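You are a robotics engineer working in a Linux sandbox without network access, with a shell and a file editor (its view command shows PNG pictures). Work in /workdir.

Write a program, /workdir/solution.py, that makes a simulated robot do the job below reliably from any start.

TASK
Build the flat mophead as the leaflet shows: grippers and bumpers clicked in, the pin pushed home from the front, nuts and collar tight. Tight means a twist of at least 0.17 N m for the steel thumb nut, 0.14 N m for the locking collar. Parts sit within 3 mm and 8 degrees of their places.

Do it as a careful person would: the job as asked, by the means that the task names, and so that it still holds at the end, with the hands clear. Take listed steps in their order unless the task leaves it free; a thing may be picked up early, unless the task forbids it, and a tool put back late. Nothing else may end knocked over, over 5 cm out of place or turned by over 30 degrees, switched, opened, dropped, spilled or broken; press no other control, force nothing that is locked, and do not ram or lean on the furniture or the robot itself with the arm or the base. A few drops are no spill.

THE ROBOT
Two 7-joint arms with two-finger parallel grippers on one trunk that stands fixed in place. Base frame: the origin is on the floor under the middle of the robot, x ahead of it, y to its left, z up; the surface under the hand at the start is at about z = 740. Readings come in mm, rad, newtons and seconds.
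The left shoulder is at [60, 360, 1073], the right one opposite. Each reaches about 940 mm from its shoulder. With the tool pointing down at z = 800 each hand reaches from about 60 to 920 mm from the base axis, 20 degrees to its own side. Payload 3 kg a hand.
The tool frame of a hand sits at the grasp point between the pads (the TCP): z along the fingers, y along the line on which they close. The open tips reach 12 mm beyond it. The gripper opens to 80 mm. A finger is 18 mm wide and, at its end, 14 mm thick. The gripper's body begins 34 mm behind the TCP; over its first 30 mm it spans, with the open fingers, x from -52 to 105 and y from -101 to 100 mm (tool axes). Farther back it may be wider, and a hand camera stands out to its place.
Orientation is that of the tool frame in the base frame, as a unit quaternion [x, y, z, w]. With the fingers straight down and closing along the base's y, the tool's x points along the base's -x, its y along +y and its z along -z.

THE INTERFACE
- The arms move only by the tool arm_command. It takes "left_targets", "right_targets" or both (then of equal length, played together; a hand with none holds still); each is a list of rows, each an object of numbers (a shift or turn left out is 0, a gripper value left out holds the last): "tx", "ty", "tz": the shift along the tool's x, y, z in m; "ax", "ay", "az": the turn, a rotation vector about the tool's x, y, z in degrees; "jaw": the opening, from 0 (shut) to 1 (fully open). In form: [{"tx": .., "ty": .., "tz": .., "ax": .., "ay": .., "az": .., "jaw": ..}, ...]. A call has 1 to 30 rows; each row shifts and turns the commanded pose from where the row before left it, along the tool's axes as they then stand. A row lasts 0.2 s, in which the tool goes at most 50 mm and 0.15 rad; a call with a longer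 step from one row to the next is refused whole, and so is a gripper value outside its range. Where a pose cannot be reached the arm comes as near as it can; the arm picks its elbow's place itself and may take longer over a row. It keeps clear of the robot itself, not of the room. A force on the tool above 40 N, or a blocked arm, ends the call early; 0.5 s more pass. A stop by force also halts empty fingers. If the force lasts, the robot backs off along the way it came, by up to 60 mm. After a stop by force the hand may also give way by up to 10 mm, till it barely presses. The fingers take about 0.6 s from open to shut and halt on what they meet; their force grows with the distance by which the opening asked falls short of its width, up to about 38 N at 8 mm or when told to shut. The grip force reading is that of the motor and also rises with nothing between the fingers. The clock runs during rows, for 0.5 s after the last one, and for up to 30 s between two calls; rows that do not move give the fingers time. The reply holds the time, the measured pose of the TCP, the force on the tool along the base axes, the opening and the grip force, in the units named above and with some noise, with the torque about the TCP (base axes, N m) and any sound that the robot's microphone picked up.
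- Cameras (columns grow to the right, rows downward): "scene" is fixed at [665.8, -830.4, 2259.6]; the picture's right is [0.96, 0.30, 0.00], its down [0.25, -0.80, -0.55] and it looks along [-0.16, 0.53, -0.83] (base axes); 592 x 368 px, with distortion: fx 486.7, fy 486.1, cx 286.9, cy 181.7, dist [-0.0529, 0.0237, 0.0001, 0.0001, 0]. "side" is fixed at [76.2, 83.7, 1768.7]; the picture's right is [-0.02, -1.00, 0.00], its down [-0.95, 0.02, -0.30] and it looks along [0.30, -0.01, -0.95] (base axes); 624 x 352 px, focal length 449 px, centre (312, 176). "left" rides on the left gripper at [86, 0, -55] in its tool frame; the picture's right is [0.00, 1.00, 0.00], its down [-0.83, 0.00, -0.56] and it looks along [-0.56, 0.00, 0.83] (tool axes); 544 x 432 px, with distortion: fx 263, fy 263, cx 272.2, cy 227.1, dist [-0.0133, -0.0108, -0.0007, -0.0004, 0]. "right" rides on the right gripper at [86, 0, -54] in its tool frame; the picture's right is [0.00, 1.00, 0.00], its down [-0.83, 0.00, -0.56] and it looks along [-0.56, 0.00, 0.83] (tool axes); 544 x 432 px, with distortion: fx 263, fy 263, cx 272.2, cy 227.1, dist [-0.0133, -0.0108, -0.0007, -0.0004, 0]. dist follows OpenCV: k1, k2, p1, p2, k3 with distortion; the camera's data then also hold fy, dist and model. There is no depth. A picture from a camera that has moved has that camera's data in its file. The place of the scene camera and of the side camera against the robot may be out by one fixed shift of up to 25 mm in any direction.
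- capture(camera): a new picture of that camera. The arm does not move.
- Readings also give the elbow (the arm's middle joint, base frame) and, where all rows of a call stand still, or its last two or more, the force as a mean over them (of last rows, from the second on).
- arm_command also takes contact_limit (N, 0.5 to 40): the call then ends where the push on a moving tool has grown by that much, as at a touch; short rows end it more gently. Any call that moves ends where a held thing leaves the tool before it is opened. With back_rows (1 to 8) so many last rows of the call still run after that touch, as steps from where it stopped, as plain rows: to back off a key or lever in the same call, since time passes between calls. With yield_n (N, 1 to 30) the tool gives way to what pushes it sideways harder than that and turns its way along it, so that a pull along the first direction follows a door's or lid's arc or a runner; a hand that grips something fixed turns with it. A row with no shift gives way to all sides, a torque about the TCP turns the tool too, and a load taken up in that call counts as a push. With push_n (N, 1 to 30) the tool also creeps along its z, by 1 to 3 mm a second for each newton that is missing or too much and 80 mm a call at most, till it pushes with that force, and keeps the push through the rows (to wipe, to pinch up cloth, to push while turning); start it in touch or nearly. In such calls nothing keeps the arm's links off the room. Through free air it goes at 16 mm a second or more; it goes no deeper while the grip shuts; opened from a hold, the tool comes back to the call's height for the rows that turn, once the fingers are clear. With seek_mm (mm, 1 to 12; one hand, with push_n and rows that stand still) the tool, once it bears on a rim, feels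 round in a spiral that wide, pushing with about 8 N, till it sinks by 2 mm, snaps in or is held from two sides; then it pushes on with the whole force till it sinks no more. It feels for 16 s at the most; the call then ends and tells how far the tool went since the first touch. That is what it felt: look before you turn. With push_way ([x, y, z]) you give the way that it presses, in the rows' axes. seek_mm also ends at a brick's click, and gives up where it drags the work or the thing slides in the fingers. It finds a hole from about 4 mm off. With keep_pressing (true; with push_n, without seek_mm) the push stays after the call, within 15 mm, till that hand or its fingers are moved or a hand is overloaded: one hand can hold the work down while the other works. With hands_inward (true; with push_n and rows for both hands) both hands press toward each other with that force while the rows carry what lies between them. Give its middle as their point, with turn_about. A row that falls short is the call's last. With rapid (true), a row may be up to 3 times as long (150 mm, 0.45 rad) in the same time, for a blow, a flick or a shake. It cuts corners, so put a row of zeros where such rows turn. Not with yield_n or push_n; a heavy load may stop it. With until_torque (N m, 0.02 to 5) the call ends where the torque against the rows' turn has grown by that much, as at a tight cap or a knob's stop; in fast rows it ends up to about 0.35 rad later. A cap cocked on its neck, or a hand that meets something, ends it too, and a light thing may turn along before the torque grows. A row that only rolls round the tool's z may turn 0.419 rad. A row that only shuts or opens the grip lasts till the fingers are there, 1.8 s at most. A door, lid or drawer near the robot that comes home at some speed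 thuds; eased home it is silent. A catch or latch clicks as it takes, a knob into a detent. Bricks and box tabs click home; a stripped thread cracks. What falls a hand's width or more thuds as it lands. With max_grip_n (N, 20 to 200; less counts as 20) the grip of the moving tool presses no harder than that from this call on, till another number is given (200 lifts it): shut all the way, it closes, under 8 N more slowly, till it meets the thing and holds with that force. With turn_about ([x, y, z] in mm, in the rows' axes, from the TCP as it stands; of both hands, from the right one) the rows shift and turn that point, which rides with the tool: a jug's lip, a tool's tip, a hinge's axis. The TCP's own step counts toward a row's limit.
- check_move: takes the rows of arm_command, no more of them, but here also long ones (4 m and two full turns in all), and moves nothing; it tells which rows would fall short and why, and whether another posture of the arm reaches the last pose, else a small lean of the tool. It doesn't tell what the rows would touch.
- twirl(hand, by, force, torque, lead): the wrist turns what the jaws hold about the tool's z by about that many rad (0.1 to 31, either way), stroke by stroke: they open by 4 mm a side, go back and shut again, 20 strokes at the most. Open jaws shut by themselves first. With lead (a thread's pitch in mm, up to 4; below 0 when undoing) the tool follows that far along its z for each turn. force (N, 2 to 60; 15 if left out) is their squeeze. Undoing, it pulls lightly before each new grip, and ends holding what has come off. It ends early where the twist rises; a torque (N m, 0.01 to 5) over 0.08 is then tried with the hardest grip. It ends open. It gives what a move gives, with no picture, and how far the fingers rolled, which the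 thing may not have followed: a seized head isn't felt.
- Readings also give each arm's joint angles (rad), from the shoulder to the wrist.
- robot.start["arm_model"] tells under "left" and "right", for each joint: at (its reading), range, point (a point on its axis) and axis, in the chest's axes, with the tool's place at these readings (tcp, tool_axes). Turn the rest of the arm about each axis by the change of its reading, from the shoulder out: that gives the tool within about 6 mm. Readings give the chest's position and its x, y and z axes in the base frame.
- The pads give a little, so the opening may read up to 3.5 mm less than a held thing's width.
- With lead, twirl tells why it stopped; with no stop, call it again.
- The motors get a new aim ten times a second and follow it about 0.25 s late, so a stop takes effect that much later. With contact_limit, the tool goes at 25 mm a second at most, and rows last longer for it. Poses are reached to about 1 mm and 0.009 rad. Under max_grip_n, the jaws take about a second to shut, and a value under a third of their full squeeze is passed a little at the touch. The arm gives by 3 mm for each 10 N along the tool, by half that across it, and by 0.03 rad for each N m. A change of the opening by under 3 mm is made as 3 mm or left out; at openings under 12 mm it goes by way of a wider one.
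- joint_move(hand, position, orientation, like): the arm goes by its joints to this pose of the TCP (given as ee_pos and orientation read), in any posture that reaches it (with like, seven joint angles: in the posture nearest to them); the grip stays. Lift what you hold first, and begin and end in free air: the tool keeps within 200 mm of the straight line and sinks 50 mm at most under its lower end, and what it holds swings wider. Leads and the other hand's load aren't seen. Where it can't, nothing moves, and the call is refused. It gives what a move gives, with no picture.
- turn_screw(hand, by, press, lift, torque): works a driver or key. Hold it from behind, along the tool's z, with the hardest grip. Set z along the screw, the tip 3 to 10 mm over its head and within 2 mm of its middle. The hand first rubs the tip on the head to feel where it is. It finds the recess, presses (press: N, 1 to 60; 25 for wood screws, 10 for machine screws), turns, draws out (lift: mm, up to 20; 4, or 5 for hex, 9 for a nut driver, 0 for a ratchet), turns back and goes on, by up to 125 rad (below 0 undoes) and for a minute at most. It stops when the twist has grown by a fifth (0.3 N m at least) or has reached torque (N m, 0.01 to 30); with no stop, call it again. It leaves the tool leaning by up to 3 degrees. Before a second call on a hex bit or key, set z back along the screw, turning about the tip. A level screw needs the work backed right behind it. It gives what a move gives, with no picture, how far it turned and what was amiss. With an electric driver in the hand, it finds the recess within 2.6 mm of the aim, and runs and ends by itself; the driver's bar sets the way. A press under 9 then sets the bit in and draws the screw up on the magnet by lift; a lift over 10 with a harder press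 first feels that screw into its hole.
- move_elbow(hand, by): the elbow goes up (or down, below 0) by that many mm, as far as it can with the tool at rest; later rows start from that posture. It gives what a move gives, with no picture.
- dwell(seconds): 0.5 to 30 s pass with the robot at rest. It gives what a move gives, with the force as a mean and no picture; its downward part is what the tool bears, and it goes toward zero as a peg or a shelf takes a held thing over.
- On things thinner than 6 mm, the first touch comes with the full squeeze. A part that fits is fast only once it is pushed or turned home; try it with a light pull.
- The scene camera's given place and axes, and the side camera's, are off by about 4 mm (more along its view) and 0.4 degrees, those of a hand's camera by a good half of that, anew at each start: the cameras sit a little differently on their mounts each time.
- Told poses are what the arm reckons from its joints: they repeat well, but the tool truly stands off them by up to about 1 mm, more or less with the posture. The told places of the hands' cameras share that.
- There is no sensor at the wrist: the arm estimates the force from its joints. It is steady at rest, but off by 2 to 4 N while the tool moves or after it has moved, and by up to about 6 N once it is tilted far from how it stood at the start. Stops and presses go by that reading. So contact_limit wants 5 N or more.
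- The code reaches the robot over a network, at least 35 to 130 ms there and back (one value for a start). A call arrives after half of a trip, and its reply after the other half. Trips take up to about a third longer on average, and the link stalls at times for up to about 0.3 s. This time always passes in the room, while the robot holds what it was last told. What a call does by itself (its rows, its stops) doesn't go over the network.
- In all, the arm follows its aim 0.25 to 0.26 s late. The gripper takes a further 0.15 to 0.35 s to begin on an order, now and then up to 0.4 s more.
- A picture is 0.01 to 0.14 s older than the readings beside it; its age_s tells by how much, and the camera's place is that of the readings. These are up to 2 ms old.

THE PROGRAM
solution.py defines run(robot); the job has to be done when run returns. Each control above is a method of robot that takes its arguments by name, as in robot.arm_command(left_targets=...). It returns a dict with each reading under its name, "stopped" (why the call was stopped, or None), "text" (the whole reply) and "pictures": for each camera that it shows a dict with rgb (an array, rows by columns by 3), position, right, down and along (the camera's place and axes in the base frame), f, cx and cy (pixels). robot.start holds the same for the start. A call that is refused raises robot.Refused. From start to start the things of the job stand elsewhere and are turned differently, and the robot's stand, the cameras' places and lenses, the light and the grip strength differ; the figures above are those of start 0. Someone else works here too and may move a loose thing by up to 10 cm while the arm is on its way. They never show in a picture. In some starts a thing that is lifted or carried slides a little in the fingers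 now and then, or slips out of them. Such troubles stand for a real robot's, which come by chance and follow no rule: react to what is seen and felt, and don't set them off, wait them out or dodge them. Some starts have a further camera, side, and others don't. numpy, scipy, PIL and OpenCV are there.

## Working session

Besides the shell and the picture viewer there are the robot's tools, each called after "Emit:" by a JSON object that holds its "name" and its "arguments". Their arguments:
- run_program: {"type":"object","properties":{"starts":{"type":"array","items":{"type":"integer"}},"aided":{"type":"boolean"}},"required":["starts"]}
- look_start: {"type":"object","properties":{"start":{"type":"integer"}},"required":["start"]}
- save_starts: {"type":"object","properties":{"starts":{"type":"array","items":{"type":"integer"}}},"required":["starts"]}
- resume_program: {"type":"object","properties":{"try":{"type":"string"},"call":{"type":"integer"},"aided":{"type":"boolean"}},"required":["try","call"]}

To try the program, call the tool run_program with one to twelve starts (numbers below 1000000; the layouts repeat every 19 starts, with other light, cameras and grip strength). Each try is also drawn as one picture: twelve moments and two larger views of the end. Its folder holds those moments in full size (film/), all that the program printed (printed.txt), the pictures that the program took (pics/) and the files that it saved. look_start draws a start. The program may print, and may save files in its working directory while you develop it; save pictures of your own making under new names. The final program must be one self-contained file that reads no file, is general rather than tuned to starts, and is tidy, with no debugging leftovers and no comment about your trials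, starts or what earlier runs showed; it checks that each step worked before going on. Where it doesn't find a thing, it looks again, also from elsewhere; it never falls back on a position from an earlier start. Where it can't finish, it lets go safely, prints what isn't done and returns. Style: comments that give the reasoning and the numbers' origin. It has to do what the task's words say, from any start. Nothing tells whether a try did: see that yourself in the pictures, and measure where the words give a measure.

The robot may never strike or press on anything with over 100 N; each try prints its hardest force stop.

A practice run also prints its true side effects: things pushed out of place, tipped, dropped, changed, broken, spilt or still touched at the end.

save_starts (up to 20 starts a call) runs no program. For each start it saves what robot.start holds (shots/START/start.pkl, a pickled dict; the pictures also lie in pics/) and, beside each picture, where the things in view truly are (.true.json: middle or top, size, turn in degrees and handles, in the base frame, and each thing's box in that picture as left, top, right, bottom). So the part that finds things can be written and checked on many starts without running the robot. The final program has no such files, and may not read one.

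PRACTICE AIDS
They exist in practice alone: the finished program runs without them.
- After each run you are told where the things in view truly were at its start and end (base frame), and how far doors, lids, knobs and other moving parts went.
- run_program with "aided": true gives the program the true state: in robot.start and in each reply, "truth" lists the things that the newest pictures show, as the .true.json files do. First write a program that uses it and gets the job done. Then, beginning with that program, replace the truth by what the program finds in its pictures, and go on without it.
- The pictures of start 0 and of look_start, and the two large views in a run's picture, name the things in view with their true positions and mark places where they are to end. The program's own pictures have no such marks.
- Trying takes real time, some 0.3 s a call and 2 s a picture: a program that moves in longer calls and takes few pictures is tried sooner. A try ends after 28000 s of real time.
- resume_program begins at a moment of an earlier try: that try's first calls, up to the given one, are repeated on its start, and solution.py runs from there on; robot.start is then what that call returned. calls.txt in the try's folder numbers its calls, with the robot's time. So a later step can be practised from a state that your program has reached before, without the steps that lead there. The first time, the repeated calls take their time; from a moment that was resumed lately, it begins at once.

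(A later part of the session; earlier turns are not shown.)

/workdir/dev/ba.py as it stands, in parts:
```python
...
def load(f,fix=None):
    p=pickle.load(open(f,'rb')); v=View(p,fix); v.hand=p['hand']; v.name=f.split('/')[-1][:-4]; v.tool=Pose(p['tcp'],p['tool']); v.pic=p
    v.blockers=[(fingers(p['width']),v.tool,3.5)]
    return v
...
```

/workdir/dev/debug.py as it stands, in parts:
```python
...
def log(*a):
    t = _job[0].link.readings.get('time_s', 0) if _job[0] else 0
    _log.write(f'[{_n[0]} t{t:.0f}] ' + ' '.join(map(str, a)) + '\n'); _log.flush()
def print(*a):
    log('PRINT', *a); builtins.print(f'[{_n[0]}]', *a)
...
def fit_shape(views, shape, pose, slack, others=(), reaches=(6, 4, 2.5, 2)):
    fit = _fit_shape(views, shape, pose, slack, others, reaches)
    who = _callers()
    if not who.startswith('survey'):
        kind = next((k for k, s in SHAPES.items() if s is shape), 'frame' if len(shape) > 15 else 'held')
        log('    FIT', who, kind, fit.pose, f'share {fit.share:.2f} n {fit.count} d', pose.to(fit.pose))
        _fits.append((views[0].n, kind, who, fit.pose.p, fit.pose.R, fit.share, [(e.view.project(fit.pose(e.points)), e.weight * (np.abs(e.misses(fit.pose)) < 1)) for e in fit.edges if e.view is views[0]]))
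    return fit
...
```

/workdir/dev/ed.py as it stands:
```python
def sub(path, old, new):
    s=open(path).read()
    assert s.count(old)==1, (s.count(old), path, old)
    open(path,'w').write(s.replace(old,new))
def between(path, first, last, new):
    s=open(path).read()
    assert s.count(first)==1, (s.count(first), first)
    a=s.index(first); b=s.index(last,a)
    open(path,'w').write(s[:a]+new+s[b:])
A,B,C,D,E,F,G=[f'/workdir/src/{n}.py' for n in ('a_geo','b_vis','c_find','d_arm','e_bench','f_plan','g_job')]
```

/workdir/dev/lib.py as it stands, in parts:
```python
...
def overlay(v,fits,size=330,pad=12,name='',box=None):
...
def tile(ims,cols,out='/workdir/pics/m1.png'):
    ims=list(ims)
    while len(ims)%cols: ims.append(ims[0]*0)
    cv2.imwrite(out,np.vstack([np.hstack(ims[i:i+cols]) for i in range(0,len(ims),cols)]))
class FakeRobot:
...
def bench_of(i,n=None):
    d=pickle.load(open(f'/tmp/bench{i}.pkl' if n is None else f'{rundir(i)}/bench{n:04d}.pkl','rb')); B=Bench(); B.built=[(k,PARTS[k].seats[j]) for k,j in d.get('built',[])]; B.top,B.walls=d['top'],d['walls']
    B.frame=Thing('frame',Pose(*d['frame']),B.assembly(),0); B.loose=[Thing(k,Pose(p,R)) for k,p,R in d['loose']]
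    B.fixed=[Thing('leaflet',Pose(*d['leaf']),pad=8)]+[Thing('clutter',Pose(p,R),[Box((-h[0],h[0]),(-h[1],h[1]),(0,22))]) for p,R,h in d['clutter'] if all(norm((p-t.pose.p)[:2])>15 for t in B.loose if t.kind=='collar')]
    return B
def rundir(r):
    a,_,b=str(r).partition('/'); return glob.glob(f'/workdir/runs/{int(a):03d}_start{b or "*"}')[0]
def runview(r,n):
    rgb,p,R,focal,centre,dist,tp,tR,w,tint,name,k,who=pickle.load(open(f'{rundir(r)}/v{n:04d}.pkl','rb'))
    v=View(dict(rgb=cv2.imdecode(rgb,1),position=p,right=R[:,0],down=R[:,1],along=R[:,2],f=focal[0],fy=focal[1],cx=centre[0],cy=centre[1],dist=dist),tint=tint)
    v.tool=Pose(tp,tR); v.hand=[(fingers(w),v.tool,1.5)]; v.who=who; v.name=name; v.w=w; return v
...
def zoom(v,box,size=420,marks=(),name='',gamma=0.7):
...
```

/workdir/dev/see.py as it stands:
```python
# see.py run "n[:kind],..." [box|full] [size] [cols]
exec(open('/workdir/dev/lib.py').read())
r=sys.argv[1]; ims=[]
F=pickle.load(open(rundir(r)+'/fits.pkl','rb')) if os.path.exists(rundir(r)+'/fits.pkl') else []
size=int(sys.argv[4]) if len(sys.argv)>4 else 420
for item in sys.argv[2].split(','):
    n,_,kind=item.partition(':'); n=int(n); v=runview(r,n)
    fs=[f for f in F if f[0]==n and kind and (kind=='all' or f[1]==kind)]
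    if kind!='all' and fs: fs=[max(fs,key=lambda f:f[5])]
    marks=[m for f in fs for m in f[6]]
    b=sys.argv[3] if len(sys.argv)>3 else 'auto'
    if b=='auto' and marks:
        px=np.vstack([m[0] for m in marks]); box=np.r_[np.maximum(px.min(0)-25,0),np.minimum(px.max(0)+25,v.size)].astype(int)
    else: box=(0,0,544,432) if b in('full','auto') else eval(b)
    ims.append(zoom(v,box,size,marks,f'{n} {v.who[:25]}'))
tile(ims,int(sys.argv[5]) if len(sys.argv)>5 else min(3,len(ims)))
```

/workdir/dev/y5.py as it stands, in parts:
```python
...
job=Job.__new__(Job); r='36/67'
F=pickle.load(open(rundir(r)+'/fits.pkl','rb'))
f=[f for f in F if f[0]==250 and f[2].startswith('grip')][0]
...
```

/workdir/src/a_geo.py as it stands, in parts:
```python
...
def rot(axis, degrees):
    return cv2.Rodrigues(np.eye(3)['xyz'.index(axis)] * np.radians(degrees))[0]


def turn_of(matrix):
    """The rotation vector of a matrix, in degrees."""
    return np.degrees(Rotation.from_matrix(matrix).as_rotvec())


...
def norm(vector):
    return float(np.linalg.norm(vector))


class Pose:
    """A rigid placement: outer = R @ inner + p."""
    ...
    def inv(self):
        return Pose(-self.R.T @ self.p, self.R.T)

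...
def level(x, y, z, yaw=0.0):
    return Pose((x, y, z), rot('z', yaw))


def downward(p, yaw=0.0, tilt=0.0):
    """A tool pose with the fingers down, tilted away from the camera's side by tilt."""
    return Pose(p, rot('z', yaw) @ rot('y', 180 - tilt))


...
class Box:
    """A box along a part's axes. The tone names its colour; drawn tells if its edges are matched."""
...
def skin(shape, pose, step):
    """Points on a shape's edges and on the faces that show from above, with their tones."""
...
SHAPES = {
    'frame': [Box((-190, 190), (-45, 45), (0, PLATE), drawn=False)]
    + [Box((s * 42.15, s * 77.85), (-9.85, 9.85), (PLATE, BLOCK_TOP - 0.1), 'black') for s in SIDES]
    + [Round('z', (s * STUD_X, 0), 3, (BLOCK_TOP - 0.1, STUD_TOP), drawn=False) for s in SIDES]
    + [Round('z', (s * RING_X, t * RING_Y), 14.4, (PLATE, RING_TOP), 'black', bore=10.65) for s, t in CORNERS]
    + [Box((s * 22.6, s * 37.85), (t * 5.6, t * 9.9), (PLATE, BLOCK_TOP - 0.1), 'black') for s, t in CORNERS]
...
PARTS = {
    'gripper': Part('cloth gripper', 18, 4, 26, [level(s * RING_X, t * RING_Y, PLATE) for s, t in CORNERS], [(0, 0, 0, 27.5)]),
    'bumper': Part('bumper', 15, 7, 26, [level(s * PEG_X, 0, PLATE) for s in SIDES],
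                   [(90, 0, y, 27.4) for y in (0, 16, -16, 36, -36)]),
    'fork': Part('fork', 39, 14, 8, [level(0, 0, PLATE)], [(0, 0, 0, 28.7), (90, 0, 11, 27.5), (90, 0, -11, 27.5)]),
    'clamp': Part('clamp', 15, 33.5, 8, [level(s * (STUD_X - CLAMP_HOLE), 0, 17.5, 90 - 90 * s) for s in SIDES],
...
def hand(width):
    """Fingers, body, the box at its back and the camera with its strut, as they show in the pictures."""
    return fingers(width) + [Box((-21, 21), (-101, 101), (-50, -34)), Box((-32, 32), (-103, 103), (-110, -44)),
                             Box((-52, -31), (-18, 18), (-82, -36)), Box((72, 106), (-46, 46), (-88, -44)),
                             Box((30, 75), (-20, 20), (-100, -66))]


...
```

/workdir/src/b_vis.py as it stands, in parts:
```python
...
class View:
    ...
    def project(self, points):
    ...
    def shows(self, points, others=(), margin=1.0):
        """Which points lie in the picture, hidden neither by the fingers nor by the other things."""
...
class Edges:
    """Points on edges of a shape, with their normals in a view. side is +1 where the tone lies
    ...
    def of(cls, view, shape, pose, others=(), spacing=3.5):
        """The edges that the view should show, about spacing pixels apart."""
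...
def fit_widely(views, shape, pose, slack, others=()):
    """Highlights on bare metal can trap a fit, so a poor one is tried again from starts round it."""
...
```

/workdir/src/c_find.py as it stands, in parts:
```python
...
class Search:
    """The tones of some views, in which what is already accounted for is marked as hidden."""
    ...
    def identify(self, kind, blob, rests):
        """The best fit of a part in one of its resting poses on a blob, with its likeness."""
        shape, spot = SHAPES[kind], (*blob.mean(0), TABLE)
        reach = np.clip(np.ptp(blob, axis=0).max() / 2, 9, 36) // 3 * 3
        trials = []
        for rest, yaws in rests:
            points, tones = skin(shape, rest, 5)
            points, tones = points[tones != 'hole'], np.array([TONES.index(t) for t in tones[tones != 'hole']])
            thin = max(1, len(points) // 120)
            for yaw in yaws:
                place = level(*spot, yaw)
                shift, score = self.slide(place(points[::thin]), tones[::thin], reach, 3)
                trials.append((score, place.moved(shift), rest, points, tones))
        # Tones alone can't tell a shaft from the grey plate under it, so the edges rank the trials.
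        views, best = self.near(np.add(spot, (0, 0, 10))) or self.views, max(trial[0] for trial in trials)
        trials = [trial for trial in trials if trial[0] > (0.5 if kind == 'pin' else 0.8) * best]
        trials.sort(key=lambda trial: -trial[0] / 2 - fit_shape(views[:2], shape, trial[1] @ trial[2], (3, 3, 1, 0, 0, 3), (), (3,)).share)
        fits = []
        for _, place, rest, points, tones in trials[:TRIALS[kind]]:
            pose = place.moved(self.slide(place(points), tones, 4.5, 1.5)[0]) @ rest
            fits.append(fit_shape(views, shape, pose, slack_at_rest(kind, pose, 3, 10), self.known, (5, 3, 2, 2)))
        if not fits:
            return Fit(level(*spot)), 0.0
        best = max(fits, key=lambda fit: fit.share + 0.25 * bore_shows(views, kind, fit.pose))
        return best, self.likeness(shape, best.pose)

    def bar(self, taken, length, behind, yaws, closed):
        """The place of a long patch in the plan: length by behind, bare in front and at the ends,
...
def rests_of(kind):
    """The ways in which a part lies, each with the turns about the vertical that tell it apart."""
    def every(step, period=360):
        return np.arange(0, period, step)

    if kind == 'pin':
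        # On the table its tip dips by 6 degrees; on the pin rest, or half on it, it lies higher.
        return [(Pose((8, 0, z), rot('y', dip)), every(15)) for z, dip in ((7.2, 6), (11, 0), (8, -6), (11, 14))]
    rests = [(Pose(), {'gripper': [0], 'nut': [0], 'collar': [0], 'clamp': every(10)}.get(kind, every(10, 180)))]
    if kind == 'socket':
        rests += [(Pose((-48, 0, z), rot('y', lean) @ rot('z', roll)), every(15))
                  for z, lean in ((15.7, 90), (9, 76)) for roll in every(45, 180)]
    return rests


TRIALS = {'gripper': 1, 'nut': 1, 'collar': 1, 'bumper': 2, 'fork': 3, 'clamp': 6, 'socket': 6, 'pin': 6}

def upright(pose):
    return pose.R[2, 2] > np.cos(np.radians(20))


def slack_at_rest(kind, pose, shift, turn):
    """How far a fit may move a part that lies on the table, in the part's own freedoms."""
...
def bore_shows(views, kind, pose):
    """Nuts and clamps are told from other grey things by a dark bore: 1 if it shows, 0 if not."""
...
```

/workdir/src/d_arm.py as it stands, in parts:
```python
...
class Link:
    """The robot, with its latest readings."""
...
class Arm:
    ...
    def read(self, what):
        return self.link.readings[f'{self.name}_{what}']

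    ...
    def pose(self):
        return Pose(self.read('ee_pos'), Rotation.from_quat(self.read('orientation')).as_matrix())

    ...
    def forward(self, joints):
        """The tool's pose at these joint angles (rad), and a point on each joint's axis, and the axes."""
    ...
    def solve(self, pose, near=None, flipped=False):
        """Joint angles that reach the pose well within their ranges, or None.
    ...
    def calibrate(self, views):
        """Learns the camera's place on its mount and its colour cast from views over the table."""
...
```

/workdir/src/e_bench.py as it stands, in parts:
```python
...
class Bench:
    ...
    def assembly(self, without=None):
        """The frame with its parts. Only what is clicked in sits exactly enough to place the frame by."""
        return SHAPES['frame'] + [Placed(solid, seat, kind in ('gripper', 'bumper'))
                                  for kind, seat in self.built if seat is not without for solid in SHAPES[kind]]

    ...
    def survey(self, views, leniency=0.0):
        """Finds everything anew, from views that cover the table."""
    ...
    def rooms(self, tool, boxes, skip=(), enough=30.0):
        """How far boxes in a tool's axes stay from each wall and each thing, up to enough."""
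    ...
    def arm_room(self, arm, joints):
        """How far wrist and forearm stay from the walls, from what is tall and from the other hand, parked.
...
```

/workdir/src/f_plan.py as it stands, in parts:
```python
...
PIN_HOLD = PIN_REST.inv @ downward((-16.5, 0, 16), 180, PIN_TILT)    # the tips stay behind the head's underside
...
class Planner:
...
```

```bash
cd /workdir && python3 dev/see.py 38/118 "462,468,478,484,486,494,500,506" "(172,130,372,380)" 300 4; python3 dev/lg.py 38/118 436 468 . 170 | grep -v "refit_frame" | awk '!/FIT sight/ || !s[$1]++' | tail -42
```

```text
436 lower R 1 (607.9 26.4 866.4 91.6 0.4) F[-1.8 -0.7 5. ] w31.7
437 lower R 8 {push_n: 8 seek_mm: 4} (606.1 25.0 839.5 91.9 0.4) F[ 0.1 -0.8 0.6] w31.7 went: [-1.7 -1.3 -26.9] | STOP8 it sank and bears again or is held from two sides
438 let_go R 1 (606.1 24.9 839.4 91.9 0.4) F[ 0.2 -0.9 -0.2] w41.6
439 mount R 3 (606.0 24.8 889.1 91.9 0.4) F[-0.6 -0.7 0.4] w41.6
440 FIT inspect socket (607.6 25.9 768.5 92.9 0.5) 0.88 n 100 d [ 0.13 0.29 0 -0.44 -0.17 2.13]
440 STEP (pin 1)
440 PLAN pin (pin (1.9) right grasp (491.9 -59.2 753.6 -13.9 0.0) w 13.5 seat (0.0 -14.4 44.0 90.0 0.0) tool (468.2 -181.9 754.5 45.0 0.2))
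441 try_routes R J (491.5 -59.7 910.0 -14.0 0.3) F[ 0.8 -1. 0.1] w41.6
442 try_routes R 2 (492.0 -59.5 868.8 -13.9 0.4) F[-0.9 -0.6 -0.4] w41.6
443 take R 1 (492.1 -59.6 868.6 -13.9 0.4) F[-0.6 -0.6 -0.7] w25.6
444 FIT refit pin (484.8 -56.6 745.8 166.3 6.5) 0.85 n 74 d [-0.37 -0.85 -0.29 0 0.33 0.18]
445 take R 3 (492.4 -58.0 798.6 -13.9 0.4) F[ 0.1 -1.4 0.7] w25.6
446 FIT refit pin (485.0 -56.2 746.1 167.4 6.1) 0.87 n 101 d [-0.14 -0.42 0.33 0 -0.4 1.11]
447 take R 2 (492.5 -58.1 783.7 -12.4 0.3) F[-1. -2.1 0.4] w25.6
448 take R 8 {cl: 8} (493.0 -57.8 752.6 -12.5 0.6) F[-0.6 -1.9 2.5] w25.6
449 grip R 1 (493.0 -57.9 752.6 -12.5 0.6) F[ 0.3 -1.8 1. ] w13.7
450 FIT grip pin (483.7 -56.0 748.0 167.6 5.0) 0.88 n 89 d [ 1.04 0.12 1.98 0 -1.2 0.2 ]
450 FIT sight_load held (491.8 -57.4 753.1 -12.5 1.0) 0.89 n 89 d [ 0.58 -0.01 -0.37 0 0.62 -0.01]
451 grip R 2 (492.5 -58.1 778.4 -12.5 0.6) F[-1.2 0 0 ] w13.7
452 try_routes R J (468.0 -180.9 812.0 44.6 0.7) F[-1.9 -1. -1.1] w13.7
453 FIT sight_load held (469.1 -179.4 810.9 44.6 2.4) 0.95 n 84 d [-1.61 0.05 1.04 -0.01 -1.7 0.04]
454 lay R 14 {cl: 8} (469.3 -180.9 756.8 45.0 1.2) F[-0.9 -0.6 -1. ] w13.7
455 lay R 6 {cl: 5} (468.7 -181.1 753.2 45.0 1.1) F[-0.4 -1.4 0.9] w13.7 STOP4 touch
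456 let_go R 1 (468.7 -180.9 753.2 45.0 0.9) F[-0.1 -1.4 1.5] w17.7
457 insert_pin R 8 (473.8 -175.9 759.5 45.1 39.6) F[-1.6 -1. 1.5] w17.7
458 FIT refit pin (464.1 -188.4 747.5 -133.0 7.6) 0.82 n 120 d [-0.31 1.49 0.45 0 1.58 2.02]
459 insert_pin R 1 (476.3 -176.5 758.6 45.1 40.3) F[-1. 0.3 2. ] w17.7
460 insert_pin R 7 {cl: 5} (475.6 -177.2 756.0 45.1 40.3) F[-0.4 0.4 1.7] w17.7 STOP6 touch
461 insert_pin R 2 (476.0 -177.0 756.8 45.1 40.3) F[-1.3 0 1.5] w17.7
462 grip R 1 (476.0 -177.0 756.8 45.1 40.3) F[-1.2 -0.1 1.5] w14.1
463 FIT grip pin (463.9 -188.9 747.4 -135.4 7.0) 0.90 n 110 d [ 0.46 0.25 0.02 0 -0.62 -2.38]
463 FIT sight_load held (476.0 -176.6 757.4 45.2 40.3) 0.89 n 119 d [ 0.09 0 -0.08 -0.02 0.07 0.02]
464 grip R 2 (475.9 -177.2 783.0 45.1 40.3) F[-1. -1.2 -0.3] w14.1
465 try_routes R 1 (475.8 -177.6 804.8 45.1 40.3) F[-0.1 0.5 0.5] w14.1
466 try_routes R J (514.9 23.9 870.0 -178.7 47.1) F[ 0.2 -2.4 -0.7] w14.1
467 try_routes R 2 (515.5 25.8 792.5 -178.7 47.5) F[ 0 -1.4 -0.8] w14.1
468 FIT sight_load held (515.5 26.8 794.6 -179.4 47.4) 0.87 n 119 d [ 1.59 -0.01 -1.46 -0.5 -0.03 0.47]
468 FIT refit_part fork (607.8 27.2 750.4 -88.5 0.2) 0.84 n 64 d [-0.05 -0.37 0.42 0.05 0.14 0.34]Traceback (most recent call last):
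  File "/workdir/dev/see.py", line 7, in <module>
    n,_,kind=item.partition(':'); n=int(n); v=runview(r,n)
                                              ~~~~~~~^^^^^
  File "<string>", line 60, in runview
FileNotFoundError: [Errno 2] No such file or directory: '/workdir/runs/038_start118/v0462.pkl'
```

View /workdir/pics/m1.png

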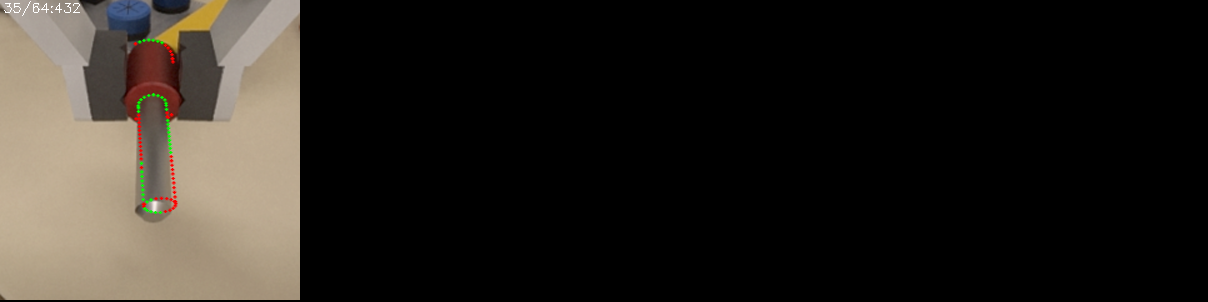

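```bash
cd /workdir && python3 dev/see.py 38/118 "440,468,478,484,486,494,500,506" "(172,130,372,380)" 300 4
```

```text
(no output)
```

View /workdir/pics/m1.png

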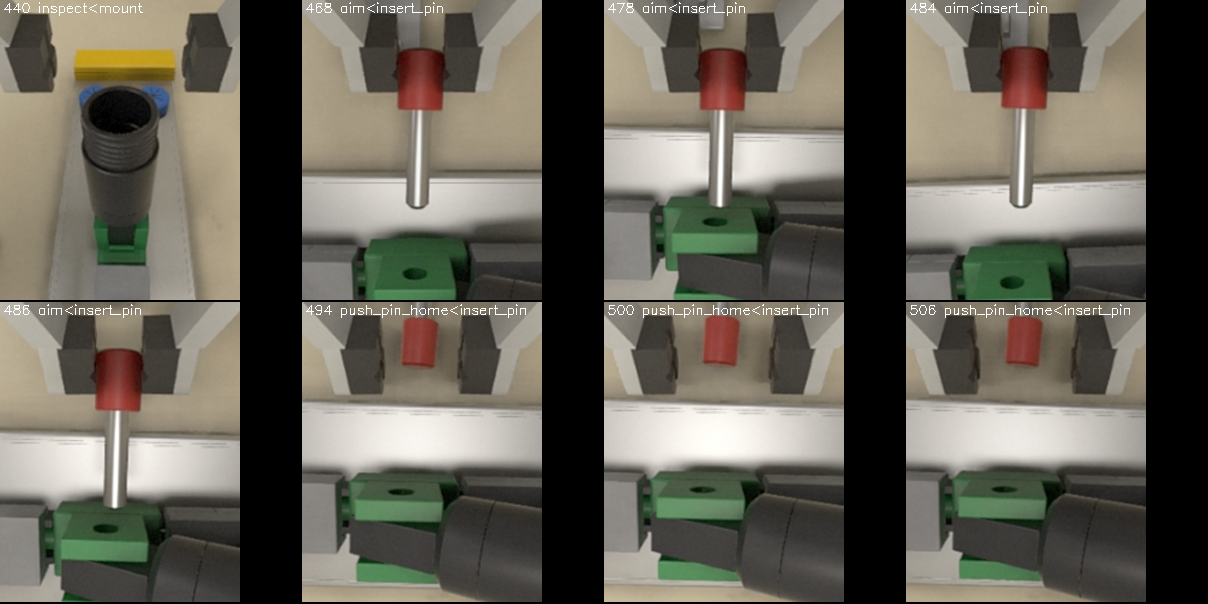

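```bash
cd /workdir && python3 dev/see.py 38/118 "440,444,446,450,453,458,463,468" full 300 4; grep -n "^\[44[0-3] \|^\[452 \|^\[46[5-7] " runs/038_start118/log.txt | cut -c1-420 | grep -v FIT; sed -n '441p;452p;466p' runs/038_start118/calls.txt
```

```text
634:[440 t889] STEP ('pin', 1)
635:[440 t889] PLAN pin ('pin', np.float64(1.9), 'right', 'grasp', (491.9, -59.2, 753.6; yaw -13.9, lean 0.0), 'w', 13.5, 'seat', (0.0, -14.4, 44.0; yaw 90.0, lean 0.0), 'tool', (468.2, -181.9, 754.5; yaw 45.0, lean 0.2))
636:[441 t893]   try_routes<travel<take R J  (491.5, -59.7, 910.0; yaw -14.0, lean 0.3) F[ 0.8 -1.   0.1] Mz-0.2 w41.6 g0.0 
637:[442 t894]   try_routes<travel<take R 2  (492.0, -59.5, 868.8; yaw -13.9, lean 0.4) F[-0.9 -0.6 -0.4] Mz-0.17 w41.6 g0.1 
638:[443 t895]   take R 1  (492.1, -59.6, 868.6; yaw -13.9, lean 0.4) F[-0.6 -0.6 -0.7] Mz-0.16 w25.6 g0.1 
648:[452 t904]   try_routes<travel<lay<insert_pin R J  (468.0, -180.9, 812.0; yaw 44.6, lean 0.7) F[-1.9 -1.  -1.1] Mz-0.07 w13.7 g25.3 
662:[465 t919]   try_routes<travel<insert_pin R 1  (475.8, -177.6, 804.8; yaw 45.1, lean 40.3) F[-0.1  0.5  0.5] Mz-0.18 w14.1 g24.9 
663:[466 t922]   try_routes<travel<insert_pin R J  (514.9, 23.9, 870.0; yaw -178.7, lean 47.1) F[ 0.2 -2.4 -0.7] Mz-0.08 w14.1 g25.0 
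664:[467 t923]   try_routes<travel<insert_pin R 2  (515.5, 25.8, 792.5; yaw -178.7, lean 47.5) F[ 0.  -1.4 -0.8] Mz-0.07 w14.1 g25.3 
441 893.0 s joint_move
452 903.9 s joint_move
466 922.0 s joint_move
```

View /workdir/pics/m1.png

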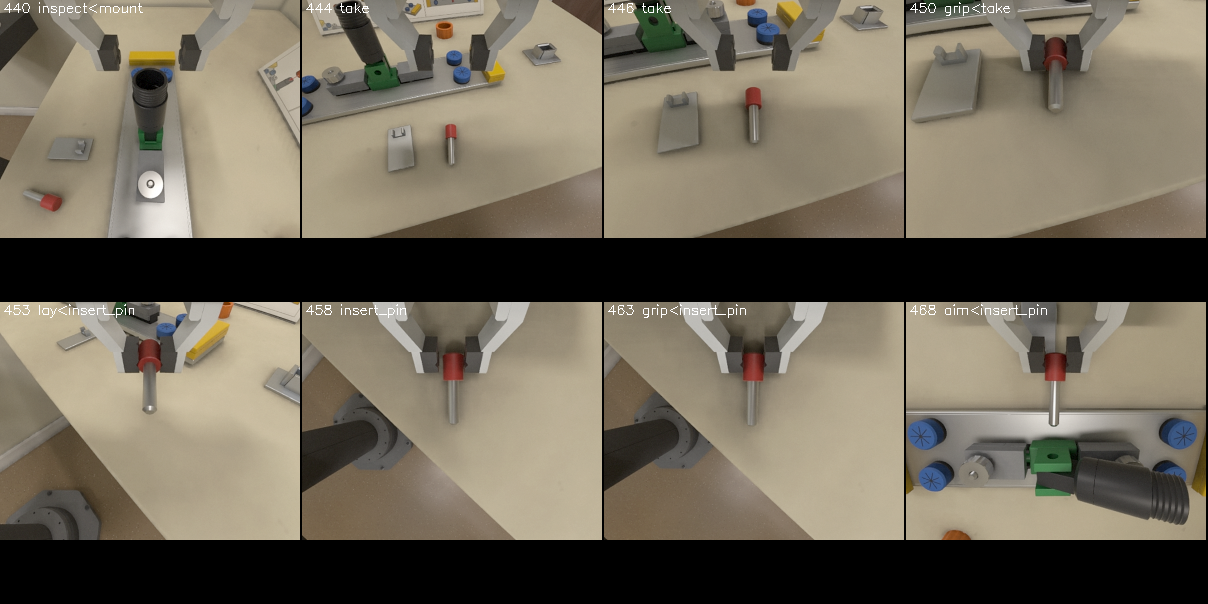

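```bash
cd /workdir && cat > dev/y8.py <<'EOF'
exec(open('/workdir/dev/lib.py').read())
r='38/118'; P=level(607.6,25.9,768.5,92.9); ims=[]
for n in (440,444,446,453):
    v=runview(r,n); e=Edges.of(v,SHAPES['socket'],P); px=v.project(P(e.points))
    c=v.project(P((0,0,30))); lo=np.clip(c-75,0,v.size-150).astype(int)
    ims.append(zoom(v,np.r_[lo,lo+150],300,[(px,np.ones(len(px)))],str(n)))
tile(ims,4)
EOF
python3 dev/y8.py; ls runs/038_start118/film; python3 dev/lg.py 38/118 428 440 . 170 | awk '!/FIT sight/ || !s[$1]++'
```

```text
00_0s.png
01_50s.png
02_95s.png
03_134s.png
04_190s.png
05_277s.png
06_439s.png
07_627s.png
08_790s.png
09_934s.png
10_1153s.png
11_1288s.png
428 try_routes R 1 (581.3 -205.9 871.4 -16.1 0.5) F[ 0.2 -0.5 0.6] w31.7
429 try_routes R J (607.3 24.7 910.7 91.8 0.3) F[-1.4 -1.5 -0.5] w31.7
430 FIT sight_load held (607.7 25.5 910.9 91.5 0.4) 0.92 n 147 d [-0.24 0.02 0.09 -0.02 0.12 0.11]
430 FIT refit_frame frame (607.9 25.6 739.9 -89.0 0.0) 0.56 n 18 d [-0.43 0.37 -0.11 0 0.01 -0.06]
430 FIT refit_part fork (607.9 26.0 750.0 -88.9 0.1) 1.00 n 90 d [-0.83 0.38 -0.02 -0.06 -0.02 0.04]
431 mount R 2 (606.9 25.6 875.7 91.6 0.8) F[ 0.2 -1.5 -0.1] w31.7
432 FIT sight_load held (607.2 25.4 876.0 91.4 1.2) 0.89 n 150 d [ 0.43 0.02 -0.07 0.01 -1.11 0.18]
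432 FIT refit_frame frame (607.6 25.6 740.0 -89.3 0.0) 0.50 n 14 d [-0.39 0 0 0 0 -0.34]
432 FIT refit_part fork (607.6 25.8 749.9 -88.8 0.0) 0.92 n 65 d [-0.55 -0.01 -0.07 0.03 0 0.14]
433 lower R 3 (607.3 26.1 869.2 91.6 0.3) F[-0.3 -1.7 0.6] w31.7
434 lower R 23 {cl: 5} (607.5 26.1 866.5 91.6 0.3) F[-0.1 -0.7 0.5] w31.7 STOP5 touch
435 lower R 8 {push_n: 8} (607.4 26.3 866.3 91.6 0.2) F[ 0 -1. 7.3] w31.7
436 lower R 1 (607.9 26.4 866.4 91.6 0.4) F[-1.8 -0.7 5. ] w31.7
437 lower R 8 {push_n: 8 seek_mm: 4} (606.1 25.0 839.5 91.9 0.4) F[ 0.1 -0.8 0.6] w31.7 went: [-1.7 -1.3 -26.9] | STOP8 it sank and bears again or is held from two sides
438 let_go R 1 (606.1 24.9 839.4 91.9 0.4) F[ 0.2 -0.9 -0.2] w41.6
439 mount R 3 (606.0 24.8 889.1 91.9 0.4) F[-0.6 -0.7 0.4] w41.6
440 FIT refit_frame frame (607.9 25.7 739.6 -89.3 0.3) 0.91 n 150 d [-0.52 0.34 -0.42 0.14 0.21 -0.31]
440 FIT inspect socket (607.6 25.9 768.5 92.9 0.5) 0.88 n 100 d [ 0.13 0.29 0 -0.44 -0.17 2.13]
440 STEP (pin 1)
440 PLAN pin (pin (1.9) right grasp (491.9 -59.2 753.6 -13.9 0.0) w 13.5 seat (0.0 -14.4 44.0 90.0 0.0) tool (468.2 -181.9 754.5 45.0 0.2))
```

View /workdir/pics/m1.png

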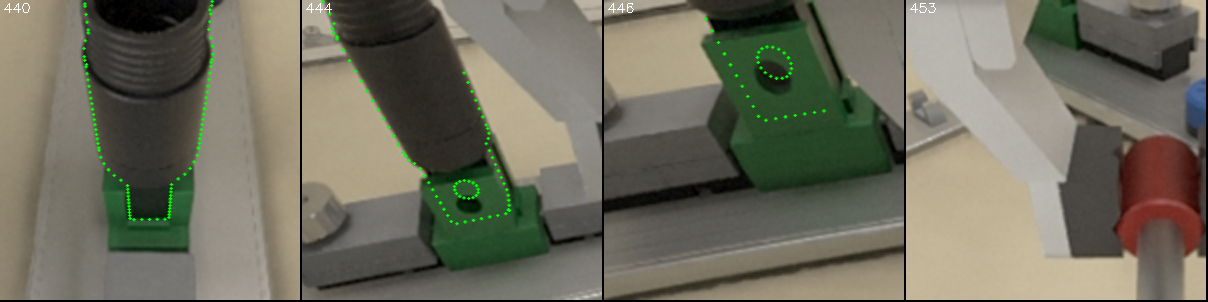

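```bash
cd /workdir && cat > dev/y9.py <<'EOF'
exec(open('/workdir/dev/lib.py').read())
r='38/118'; B=bench_of(r,440); link=Link(FakeRobot(4)); arms=[Arm(link,x) for x in('left','right')]; P=Planner(B,arms); arm=arms[1]
a=downward((475.8,-177.6,804.8),45.1,-40.3); b=downward((514.9,23.9,870),-178.7,-47.1)
f=arm.solve(a); l=arm.solve(b,flipped=True); print(f,l)
pin=[t for t in B.loose if t.kind=='pin'][0]; B.loose.remove(pin)
inh=PIN_HOLD.inv; pts=inh(skin(SHAPES['pin'],Pose(),5)[0]); boxes=hand(14)+[Box(*zip(pts.min(0),pts.max(0)))]
for s in np.linspace(0,1,11):
    j=f+s*(l-f); t=arm.forward(j)[0]; print(round(s,1),t,B.rooms(t,boxes,enough=80).min().round(),round(B.arm_room(arm,j)),t(inh((32,0,0))))
EOF
python3 dev/y9.py; head -c 600 runs/038_start118/calls.txt; ls runs/038_start118/pics | sed -n '1,3p'; grep -h "joint_move\| J " runs/038_start118/log.txt | grep -v "g[0-9.]* $" | head -3 | cut -c1-400
```

```text
[ 0.49  0.56  0.    2.02 -0.2   1.26 -0.17] [ 0.74  0.38  0.    2.19 -1.77  0.52 -0.8 ]
0.0 (475.8, -177.6, 804.8; yaw 45.1, lean 40.3) 45.0 81 [ 441.64 -211.88  792.71]
0.1 (497.0, -177.1, 808.3; yaw 57.5, lean 38.2) 44.0 79 [ 471.89 -217.91  794.37]
0.2 (517.6, -170.0, 814.2; yaw 70.3, lean 37.3) 47.0 76 [ 502.97 -215.29  799.34]
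0.3 (536.0, -156.4, 821.7; yaw 83.5, lean 37.5) 28.0 70 [ 532.68 -203.89  806.88]
0.4 (550.6, -137.1, 830.3; yaw 97.1, lean 38.6) 26.0 68 [ 558.88 -184.17  816.19]
0.5 (560.2, -113.0, 839.3; yaw 111.0, lean 40.3) 34.0 69 [ 579.66 -157.12  826.39]
0.6 (563.8, -85.7, 847.9; yaw 125.2, lean 42.1) 13.0 76 [ 593.44 -124.24  836.64]
0.7 (561.0, -56.7, 855.7; yaw 139.4, lean 43.9) 18.0 88 [599.11 -87.41 846.12]
0.8 (551.6, -27.7, 862.2; yaw 153.5, lean 45.4) 39.0 104 [596.06 -48.76 854.13]
0.9 (535.9, -0.3, 867.0; yaw 167.5, lean 46.5) 22.0 123 [584.26 -10.57 860.1 ]
1.0 (514.8, 23.8, 869.9; yaw -178.7, lean 47.1) 26.0 144 [564.26  24.92 863.64]
1 1.2 s joint_move
2 1.9 s arm_command
3 3.3 s joint_move
4 3.3 s capture
5 5.6 s joint_move
6 5.7 s capture
7 8.8 s joint_move
8 8.8 s capture
9 10.1 s joint_move
10 10.2 s capture
11 12.4 s joint_move
12 12.7 s capture
13 15.0 s joint_move
14 15.1 s capture
15 18.1 s joint_move
16 18.2 s capture
17 20.2 s joint_move
18 20.3 s capture
19 23.3 s joint_move
20 43.5 s joint_move
21 44.2 s arm_command
22 45.4 s arm_command
23 45.5 s capture
24 46.6 s arm_command
25 46.7 s capture
26 47.7 s arm_command
27 49.8 s arm_command
28 51.0 s arm_command
29 51.0 s capture
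30 52.0 s arm_command
31 54.1 s jo000_left.json
000_left.png
000_right.json
```

```bash
cd /workdir && cat > dev/z1.py <<'EOF'
import glob,re,collections
C=collections.Counter()
for b in (33,34,35,36,38):
  for d in sorted(glob.glob(f'/workdir/runs/{b:03d}_*')):
    L=open(d+'/log.txt').read().split('\n'); step=None; ev=[]
    def flush():
        if step and step[0] in('gripper','bumper'):
            C[step[0],tuple(e for e in ev)]+=1
            if 'press' in ev or not any(e.startswith('snap') for e in ev) or sum(e.startswith('snap') for e in ev)>1: print(d[-12:],step,ev)
    for l in L:
        m=re.search(r"STEP \('(\w+)', (\d)",l)
        if m: flush(); step=(m[1],m[2],l.split()[0][1:]); ev=[]
        elif 'heard' in l and ('snap' in l or 'click' in l): ev.append('snap:'+l.split()[2].split('<')[0])
        elif re.search(r'\]   press<',l) and 'press' not in ev: ev.append('press')
print(C)
EOF
python3 dev/z1.py; grep -h heard runs/03[5-8]*/log.txt | sed 's/.*heard/heard/' | cut -d'|' -f1 | sort | uniq -c; python3 dev/lg.py 38/118 138 163 'PLAN|lower' 200
```

```text
/033_start48 ('gripper', '4', '108') ['press', 'snap:press']
    170 heard: snap
     45 heard: snap 
      1 heard: thud 
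139 PLAN bumper (bumper (41.7) right grasp (709.0 -235.2 756.6 21.3 12.0) w 27.4 seat (176.0 0.0 10.0 -0.0 0.0) tool (626.7 -154.3 766.6 -179.8 12.0))
159 lower R 3 (626.2 -152.8 776.7 -179.8 12.6) F[-1.1 -1.4 1.1] w27.6
160 lower R 10 {cl: 5} (626.0 -152.8 774.5 -179.8 12.6) F[-2.8 -1.2 0.7] w27.6 STOP3 touch
161 lower R 8 {push_n: 8} (627.0 -153.6 773.5 -179.8 12.6) F[-3.7 -3.8 7. ] w27.6
162 lower R 1 (626.8 -153.6 773.5 -179.8 12.6) F[-1. -3.5 1.8] w27.6
163 lower R 8 {push_n: 26 seek_mm: 4} (627.2 -153.5 767.5 -179.6 12.9) F[-0.4 -1.2 2.8] w27.6 went: [0.1 0.0 -5.0] | STOP8 it sank and bears again or is held from two sidesTraceback (most recent call last):
  File "/workdir/dev/z1.py", line 5, in <module>
    L=open(d+'/log.txt').read().split('\n'); step=None; ev=[]
      ~~~~^^^^^^^^^^^^^^
FileNotFoundError: [Errno 2] No such file or directory: '/workdir/runs/034_start54/log.txt'
```

```bash
cd /workdir && sed -i 's/(33,34,35,36,38)/(33,35,36,38)/' dev/z1.py && python3 dev/z1.py; grep -h "lower.*push_n': 26" runs/03[568]*/log.txt | grep -v heard | cut -c1-260 | head; grep -h "lower.*push_n': 26" runs/03[568]*/log.txt | grep -c seek;  grep -h "lower.*push_n': 26" runs/03[568]*/log.txt | grep -vc seek
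```

```text
/033_start48 ('gripper', '4', '108') ['press', 'snap:press']
/035_start63 ('gripper', '4', '93') ['press', 'snap:press']
/035_start65 ('gripper', '1', '20') ['press', 'snap:press']
036_start114 ('gripper', '2', '41') ['press', 'snap:press']
/036_start67 ('gripper', '2', '61') ['press', 'snap:press']
/036_start68 ('gripper', '1', '20') ['press', 'snap:press']
/036_start68 ('gripper', '3', '75') ['press', 'snap:press']
/036_start70 ('bumper', '1', '118') ['press', 'snap:press']
/036_start72 ('gripper', '2', '44') ['press', 'snap:press']
/036_start73 ('gripper', '3', '71') ['press', 'snap:press']
038_start118 ('bumper', '2', '139') ['press']
038_start122 ('gripper', '4', '121') ['press', 'snap:press']
Counter({('gripper', ('snap:lower',)): 174, ('bumper', ('snap:lower',)): 94, ('gripper', ('press', 'snap:press')): 10, ('gripper', ('snap:let_go',)): 8, ('bumper', ('press', 'snap:press')): 1, ('bumper', ('press',)): 1})
[68 t97]   lower<mount L 8 {'push_n': 26} (641.9, 188.2, 767.0; yaw -50.7, lean 0.1) F[-11.8   2.   26.1] Mz-0.09 w27.6 g32.1 
[61 t112]   lower<mount L 8 {'push_n': 26, 'seek_mm': 4} (432.1, 185.5, 767.9; yaw -44.2, lean 0.1) F[0.7 2.4 9.7] Mz0.05 w27.7 g25.9 the left tool went since the first touch: [1.0, 0.3, -0.1]
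[139 t204]   lower<mount L 8 {'push_n': 26} (458.5, 236.6, 764.5; yaw -1.0, lean 0.6) F[-4.7  1.7 24.6] Mz0.07 w27.5 g25.9 
[82 t134]   lower<mount L 8 {'push_n': 26, 'seek_mm': 4} (561.4, 160.4, 769.4; yaw -44.6, lean 0.1) F[-6.  -6.3 10.3] Mz0.06 w27.5 g43.1 the left tool went since the first touch: [-1.9, 1.2, 0.0]
[40 t80]   lower<mount L 8 {'push_n': 26, 'seek_mm': 4} (512.1, 135.7, 769.0; yaw -41.7, lean 0.3) F[-7.2 -4.6 12.2] Mz0.12 w27.4 g43.1 the left tool went since the first touch: [-3.7, 3.1, 0.0]
[97 t163]   lower<mount R 8 {'push_n': 26, 'seek_mm': 4} (520.8, -108.0, 768.9; yaw 49.1, lean 0.5) F[-2.5 -6.9  9.7] Mz-0.14 w27.7 g43.0 the right tool went since the first touch: [-8.5, 3.0, 0.0]
[88 t122]   lower<mount L 8 {'push_n': 26} (494.9, -134.2, 767.5; yaw -135.8, lean 0.5) F[-5.9 12.  26. ] Mz-0.14 w27.4 g33.8 
[139 t190]   lower<mount L 8 {'push_n': 26, 'seek_mm': 4} (612.6, 165.5, 765.9; yaw -2.3, lean 0.2) F[-0.8 -0.2  8.9] Mz-0.1 w27.4 g41.8 the left tool went since the first touch: [-0.5, 3.4, 0.0]
[64 t113]   lower<mount L 8 {'push_n': 26, 'seek_mm': 4} (633.9, 215.8, 769.1; yaw -50.7, lean 0.1) F[-1.7  4.   8. ] Mz0.0 w27.8 g35.9 the left tool went since the first touch: [-3.2, 3.5, 0.0]
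[42 t66]   lower<mount L 8 {'push_n': 26} (627.4, 218.0, 767.8; yaw -35.2, lean 0.2) F[-11.5   4.6  24.8] Mz0.1 w27.8 g40.9 
36
108
```

```bash
cd /workdir && cat > dev/z2.py <<'EOF'
exec(open('/workdir/dev/lib.py').read())
r='38/118'; B=bench_of(r,440); seat=PARTS['socket'].seats[0]; seat=[s for k,s in B.built if k=='socket'][0]
ims=[]
for ns,fr in (((468,),level(608.2,27.1,740,-88.9)),((494,),level(621.8,25.8,740,-85.1)),(None,level(621.8,25.8,740,-85.1))):
    vs=[runview(r,n) for n in ns] if ns else [runview(r,int(f[-8:-4])) for f in sorted(glob.glob(rundir(r)+'/v05[2-4]*.pkl')) if 'survey' in runview(r,int(f[-8:-4])).who]
    if not ns: vs=sorted([v for v in vs if v.shows(fr.p[None])[0]],key=lambda v:norm(v.camera.p-fr.p))[:4]
    fits=[fit_widely(vs,SHAPES['socket'],fr@Pose((x,0,z),rot('y',-l)),(3,1,3,1,5,1),[(B.assembly(seat),fr)]) for x in(10,16) for z in (38,44) for l in (72,80)]
    f=max(fits,key=lambda f:f.share); d=fr.inv@f.pose; print(d.p,turn_of(d.R),round(f.share,2),f.count,[round(x.share,2) for x in fits])
    f0=fit_shape(vs,SHAPES['socket'],fr@seat,(3,3,1,1,1,1),[(B.assembly(seat),fr)]); print('  standing',round(f0.share,2),f0.count)
    ims.append(overlay(vs[0],[f],380))
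tile(ims,3)
for d in sorted(glob.glob('/workdir/runs/03[68]_*')):
    rr=d.split('/')[-1].replace('_start','/'); F=pickle.load(open(d+'/fits.pkl','rb'))
    f=[f for f in F if f[1]=='frame' and 'aim<insert_pin' in f[2]][0]; v=runview(rr,f[0]); fr=Pose(f[3],f[4]); fr=level(*fr.p[:2],740,fr.yaw)
    o=[(B.assembly(seat),fr)]
    a=fit_shape([v],SHAPES['socket'],fr@seat,(3,3,1,1,1,1),o)
    b=[fit_shape([v],SHAPES['socket'],fr@level(0,0,0,y)@Pose((14,0,42),rot('y',-74)),(3,1,3,1,5,1),o) for y in (0,180)]
    print(rr[1:],round(a.share,2),a.count,[round(x.share,2) for x in b],end='; ')
EOF
python3 dev/z2.py
```

```text
[ 7.35 -0.34 40.1 ] [  1.35 -66.58  -0.08] 0.68 141 [0.68, 0.28, 0.61, 0.52, 0.48, 0.32, 0.58, 0.5]
  standing 0.08 52
[13.15  0.92 37.18] [ -1.12 -67.03  -2.15] 0.66 144 [0.65, 0.33, 0.66, 0.3, 0.62, 0.25, 0.42, 0.65]
  standing 0.04 87
[15.37 -0.76 37.56] [ -1.16 -67.39  -1.2 ] 0.77 188 [0.75, 0.76, 0.77, 0.77, 0.77, 0.77, 0.77, 0.77]
  standing 0.08 164
36/109 1.0 53 [0.06, 0.09]; 36/114 1.0 53 [0.12, 0.08]; 36/67 1.0 52 [0.08, 0.07]; 36/68 1.0 58 [0.07, 0.07]; 36/69 0.98 49 [0.09, 0.06]; 36/70 1.0 52 [0.06, 0.1]; 36/71 1.0 53 [0.1, 0.1]; 36/72 1.0 54 [0.08, 0.08]; 36/73 1.0 50 [0.08, 0.09]; 36/76 1.0 51 [0.09, 0.08]; 36/90 1.0 56 [0.05, 0.1]; 36/95 1.0 54 [0.06, 0.07]; 38/115 1.0 48 [0.08, 0.06]; 38/116 0.96 54 [0.08, 0.09]; 38/117 1.0 51 [0.07, 0.09]; 38/118 0.08 52 [0.37, 0.1]; 38/119 0.98 48 [0.07, 0.08]; 38/120 1.0 46 [0.06, 0.08]; 38/121 1.0 48 [0.11, 0.09]; 38/122 1.0 49 [0.06, 0.07]; 38/123 1.0 61 [0.09, 0.07]; 38/124 1.0 52 [0.06, 0.1]; 38/128 1.0 52 [0.07, 0.06]; 38/147 1.0 48 [0.06, 0.09]; 
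```

View /workdir/pics/m1.png

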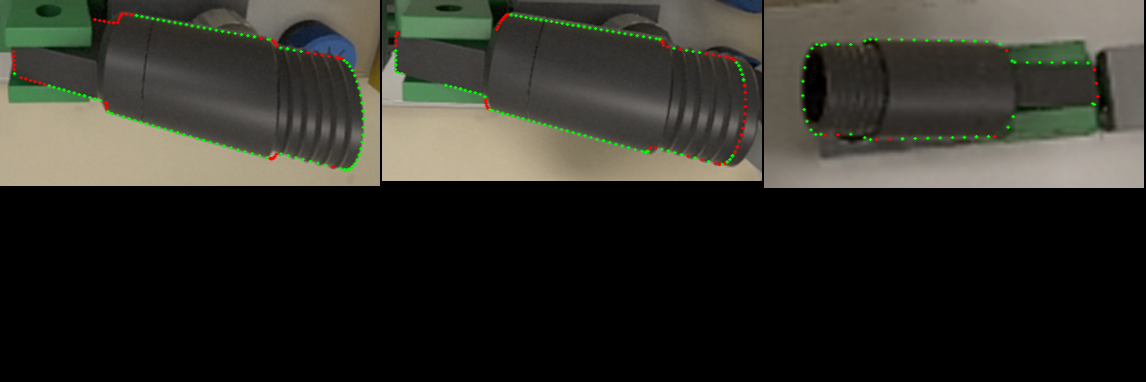

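```bash
cd /workdir && python3 dev/lg.py 38/128 0 345 'SURVEY|PLAN nut' 520; python3 dev/y2.py 38/128 311 | head -2 | cut -c1-700
```

```text
20 SURVEY frame (652.3 64.8 740.0 -95.4 0.0) leaf (862.5 30.0 740.0 -88.5 0.0) ((452.5) (-442.5) (565.0)) {1: (590.0)} [(fork (793.2 207.8 740.0 34.6 0.0)) (bumper (807.1 333.2 740.0 97.3 0.0)) (bumper (838.6 -214.4 740.0 90.7 0.0)) (gripper (699.6 423.9 740.0 0.0 0.0)) (gripper (540.2 261.1 740.0 0.0 0.0)) (gripper (545.6 394.2 740.0 0.0 0.0)) (gripper (620.3 306.0 740.0 0.0 0.0)) (collar (801.8 -14.1 740.0 0.0 0.0)) (pin (535.3 -45.1 750.1 6.1 0.4)) (clamp (801.6 -323.6 740.0 -103.8 0.0)) (clamp (788.6 126.1 740.0 8
251 PLAN nut (nut (5.0) right grasp (629.6 -288.5 755.5 45.0 0.0) w 23.8 seat (64.0 0.0 34.5 -0.0 0.0) tool (648.1 0.2 790.0 84.8 0.0))
311 PLAN nut None
335 SURVEY frame (653.2 63.5 740.0 -95.7 0.0) leaf (862.5 25.0 740.0 -87.0 0.0) ((452.5) (-442.5) (565.0)) {1: (590.0)} [(socket (633.8 -179.0 748.2 -80.4 81.2)) (collar (801.9 -13.6 740.0 0.0 0.0)) (pin (535.3 -45.9 749.0 -0.9 3.5))] clutter [array([ 673. -191.]) array([544. -55.]) array([545. -31.])]
335 PLAN nut (socket (9.6) right grasp (575.4 -178.1 758.7 179.1 35.0) w 31.7 seat None tool (586.7 -233.7 799.4 58.4 46.2))
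(654.9, 62.3, 740.0; yaw -95.9, lean 0.0) [('collar', (801.8, -14.1, 740.0; yaw 0.0, lean 0.0)), ('pin', (535.3, -45.1, 750.1; yaw 6.1, lean 0.4))] [((617.6, -189.7, 740.0; yaw 88.4, lean 0.0), array([31.65, 82.85, 22.  ])), ((546.2, -53.8, 740.0; yaw 90.0, lean 0.0), array([ 6.25, 26.25, 22.  ])), ((547.4, -30.9, 740.0; yaw 81.9, lean 0.0), array([ 2.3 , 10.25, 22.  ]))]Traceback (most recent call last):
  File "/workdir/dev/y2.py", line 5, in <module>
    thing=[t for t in B.loose if t.kind=='socket'][0]
          ~~~~~~~~~~~~~~~~~~~~~~~~~~~~~~~~~~~~~~~~^^^
IndexError: list index out of range
```

```bash
cd /workdir && cat >> dev/lib.py <<'EOF'
def surveys_of(r):
    out=[]; cur=[]
    for f in sorted(glob.glob(rundir(r)+'/v0*.pkl')):
        n=int(f[-8:-4]); who=pickle.load(open(f,'rb'))[-1]
        if who.startswith('survey'):
            cur.append(n)
            if len(cur)==8: out.append(cur); cur=[]
    return out
def survey_views(r,ns):
    """The first survey's pictures were saved before the calibration."""
    vs=[runview(r,n) for n in ns]
    if vs[0].tint is None:
        for grp in (vs[:4],vs[4:]):
            a=Arm.__new__(Arm); a.link=None; a.name=grp[0].name
            class L: readings={a.name+'_grip_width':grp[0].w}
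            a.link=L; a.calibrate(grp)
    return vs
EOF
cat > dev/z3.py <<'EOF'
exec(open('/workdir/dev/lib.py').read())
_id=Search.identify
def ident(self,kind,blob,rests):
    f,l=_id(self,kind,blob,rests)
    if kind=='socket': print('   ',len(blob),f.pose,turn_of(f.pose.R).round(),round(f.share,2),round(l,2))
    return f,l
Search.identify=ident
for r in sys.argv[1].split(','):
    ns=surveys_of(r)[0]; print(r); B=Bench(); B.survey(survey_views(r,ns))
EOF
python3 dev/z3.py 38/128,38/147,36/71,36/109
```

```text
38/128
    504 (635.3, -177.6, 756.7; yaw -175.2, lean 89.8) [-119.  -23.  121.] 0.45 0.75
    504 (635.3, -177.6, 756.7; yaw -175.2, lean 89.8) [-119.  -23.  121.] 0.45 0.75
38/147
    507 (633.3, -179.1, 746.3; yaw -82.5, lean 72.6) [ 56. -56. -73.] 0.91 0.84
36/71
    480 (634.9, -181.7, 748.9; yaw -59.6, lean 80.3) [ 60. -62. -67.] 0.67 0.82
36/109
    508 (631.7, -179.6, 747.1; yaw -74.6, lean 73.4) [ 55. -57. -71.] 0.77 0.82
```

```bash
cd /workdir && cat > /tmp/e.py <<'EOF'
exec(open('/workdir/dev/ed.py').read())
sub(C,"""        best = max(fits, key=lambda fit: fit.share + 0.25 * bore_shows(views, kind, fit.pose))
""","""        best = max(fits, key=lambda fit: fit.share + 0.25 * bore_shows(views, kind, fit.pose))
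        if kind == 'socket' and not upright(best.pose):
            best = fit_widely(views, shape, best.pose, slack_at_rest(kind, best.pose, 4, 8), self.known)
""")
sub(C,"'socket': 6,","'socket': 16,")
sub(C,"for z, lean in ((15.7, 90), (9, 76))","for z, lean in ((15.7, 90), (8, 75))")
EOF
python3 /tmp/e.py; time python3 dev/z3.py 38/128,38/147,36/71,36/109,38/115
```

```text
38/128
    504 (633.3, -178.7, 745.4; yaw -79.5, lean 73.2) [ 56. -56. -72.] 0.76 0.83
38/147
    507 (633.3, -179.1, 746.4; yaw -78.9, lean 72.9) [ 56. -56. -72.] 0.91 0.84
36/71
    480 (634.2, -182.3, 746.0; yaw -69.5, lean 71.8) [ 53. -57. -70.] 0.75 0.8
36/109
    508 (631.8, -179.6, 747.0; yaw -74.9, lean 73.3) [ 55. -57. -71.] 0.78 0.82
38/115
    134 (685.7, -15.9, 739.2; yaw 33.1, lean 0.0) [-0. -0. 33.] 0.92 0.88
real	1m5.606s
user	1m15.666s
sys	0m0.311s
```

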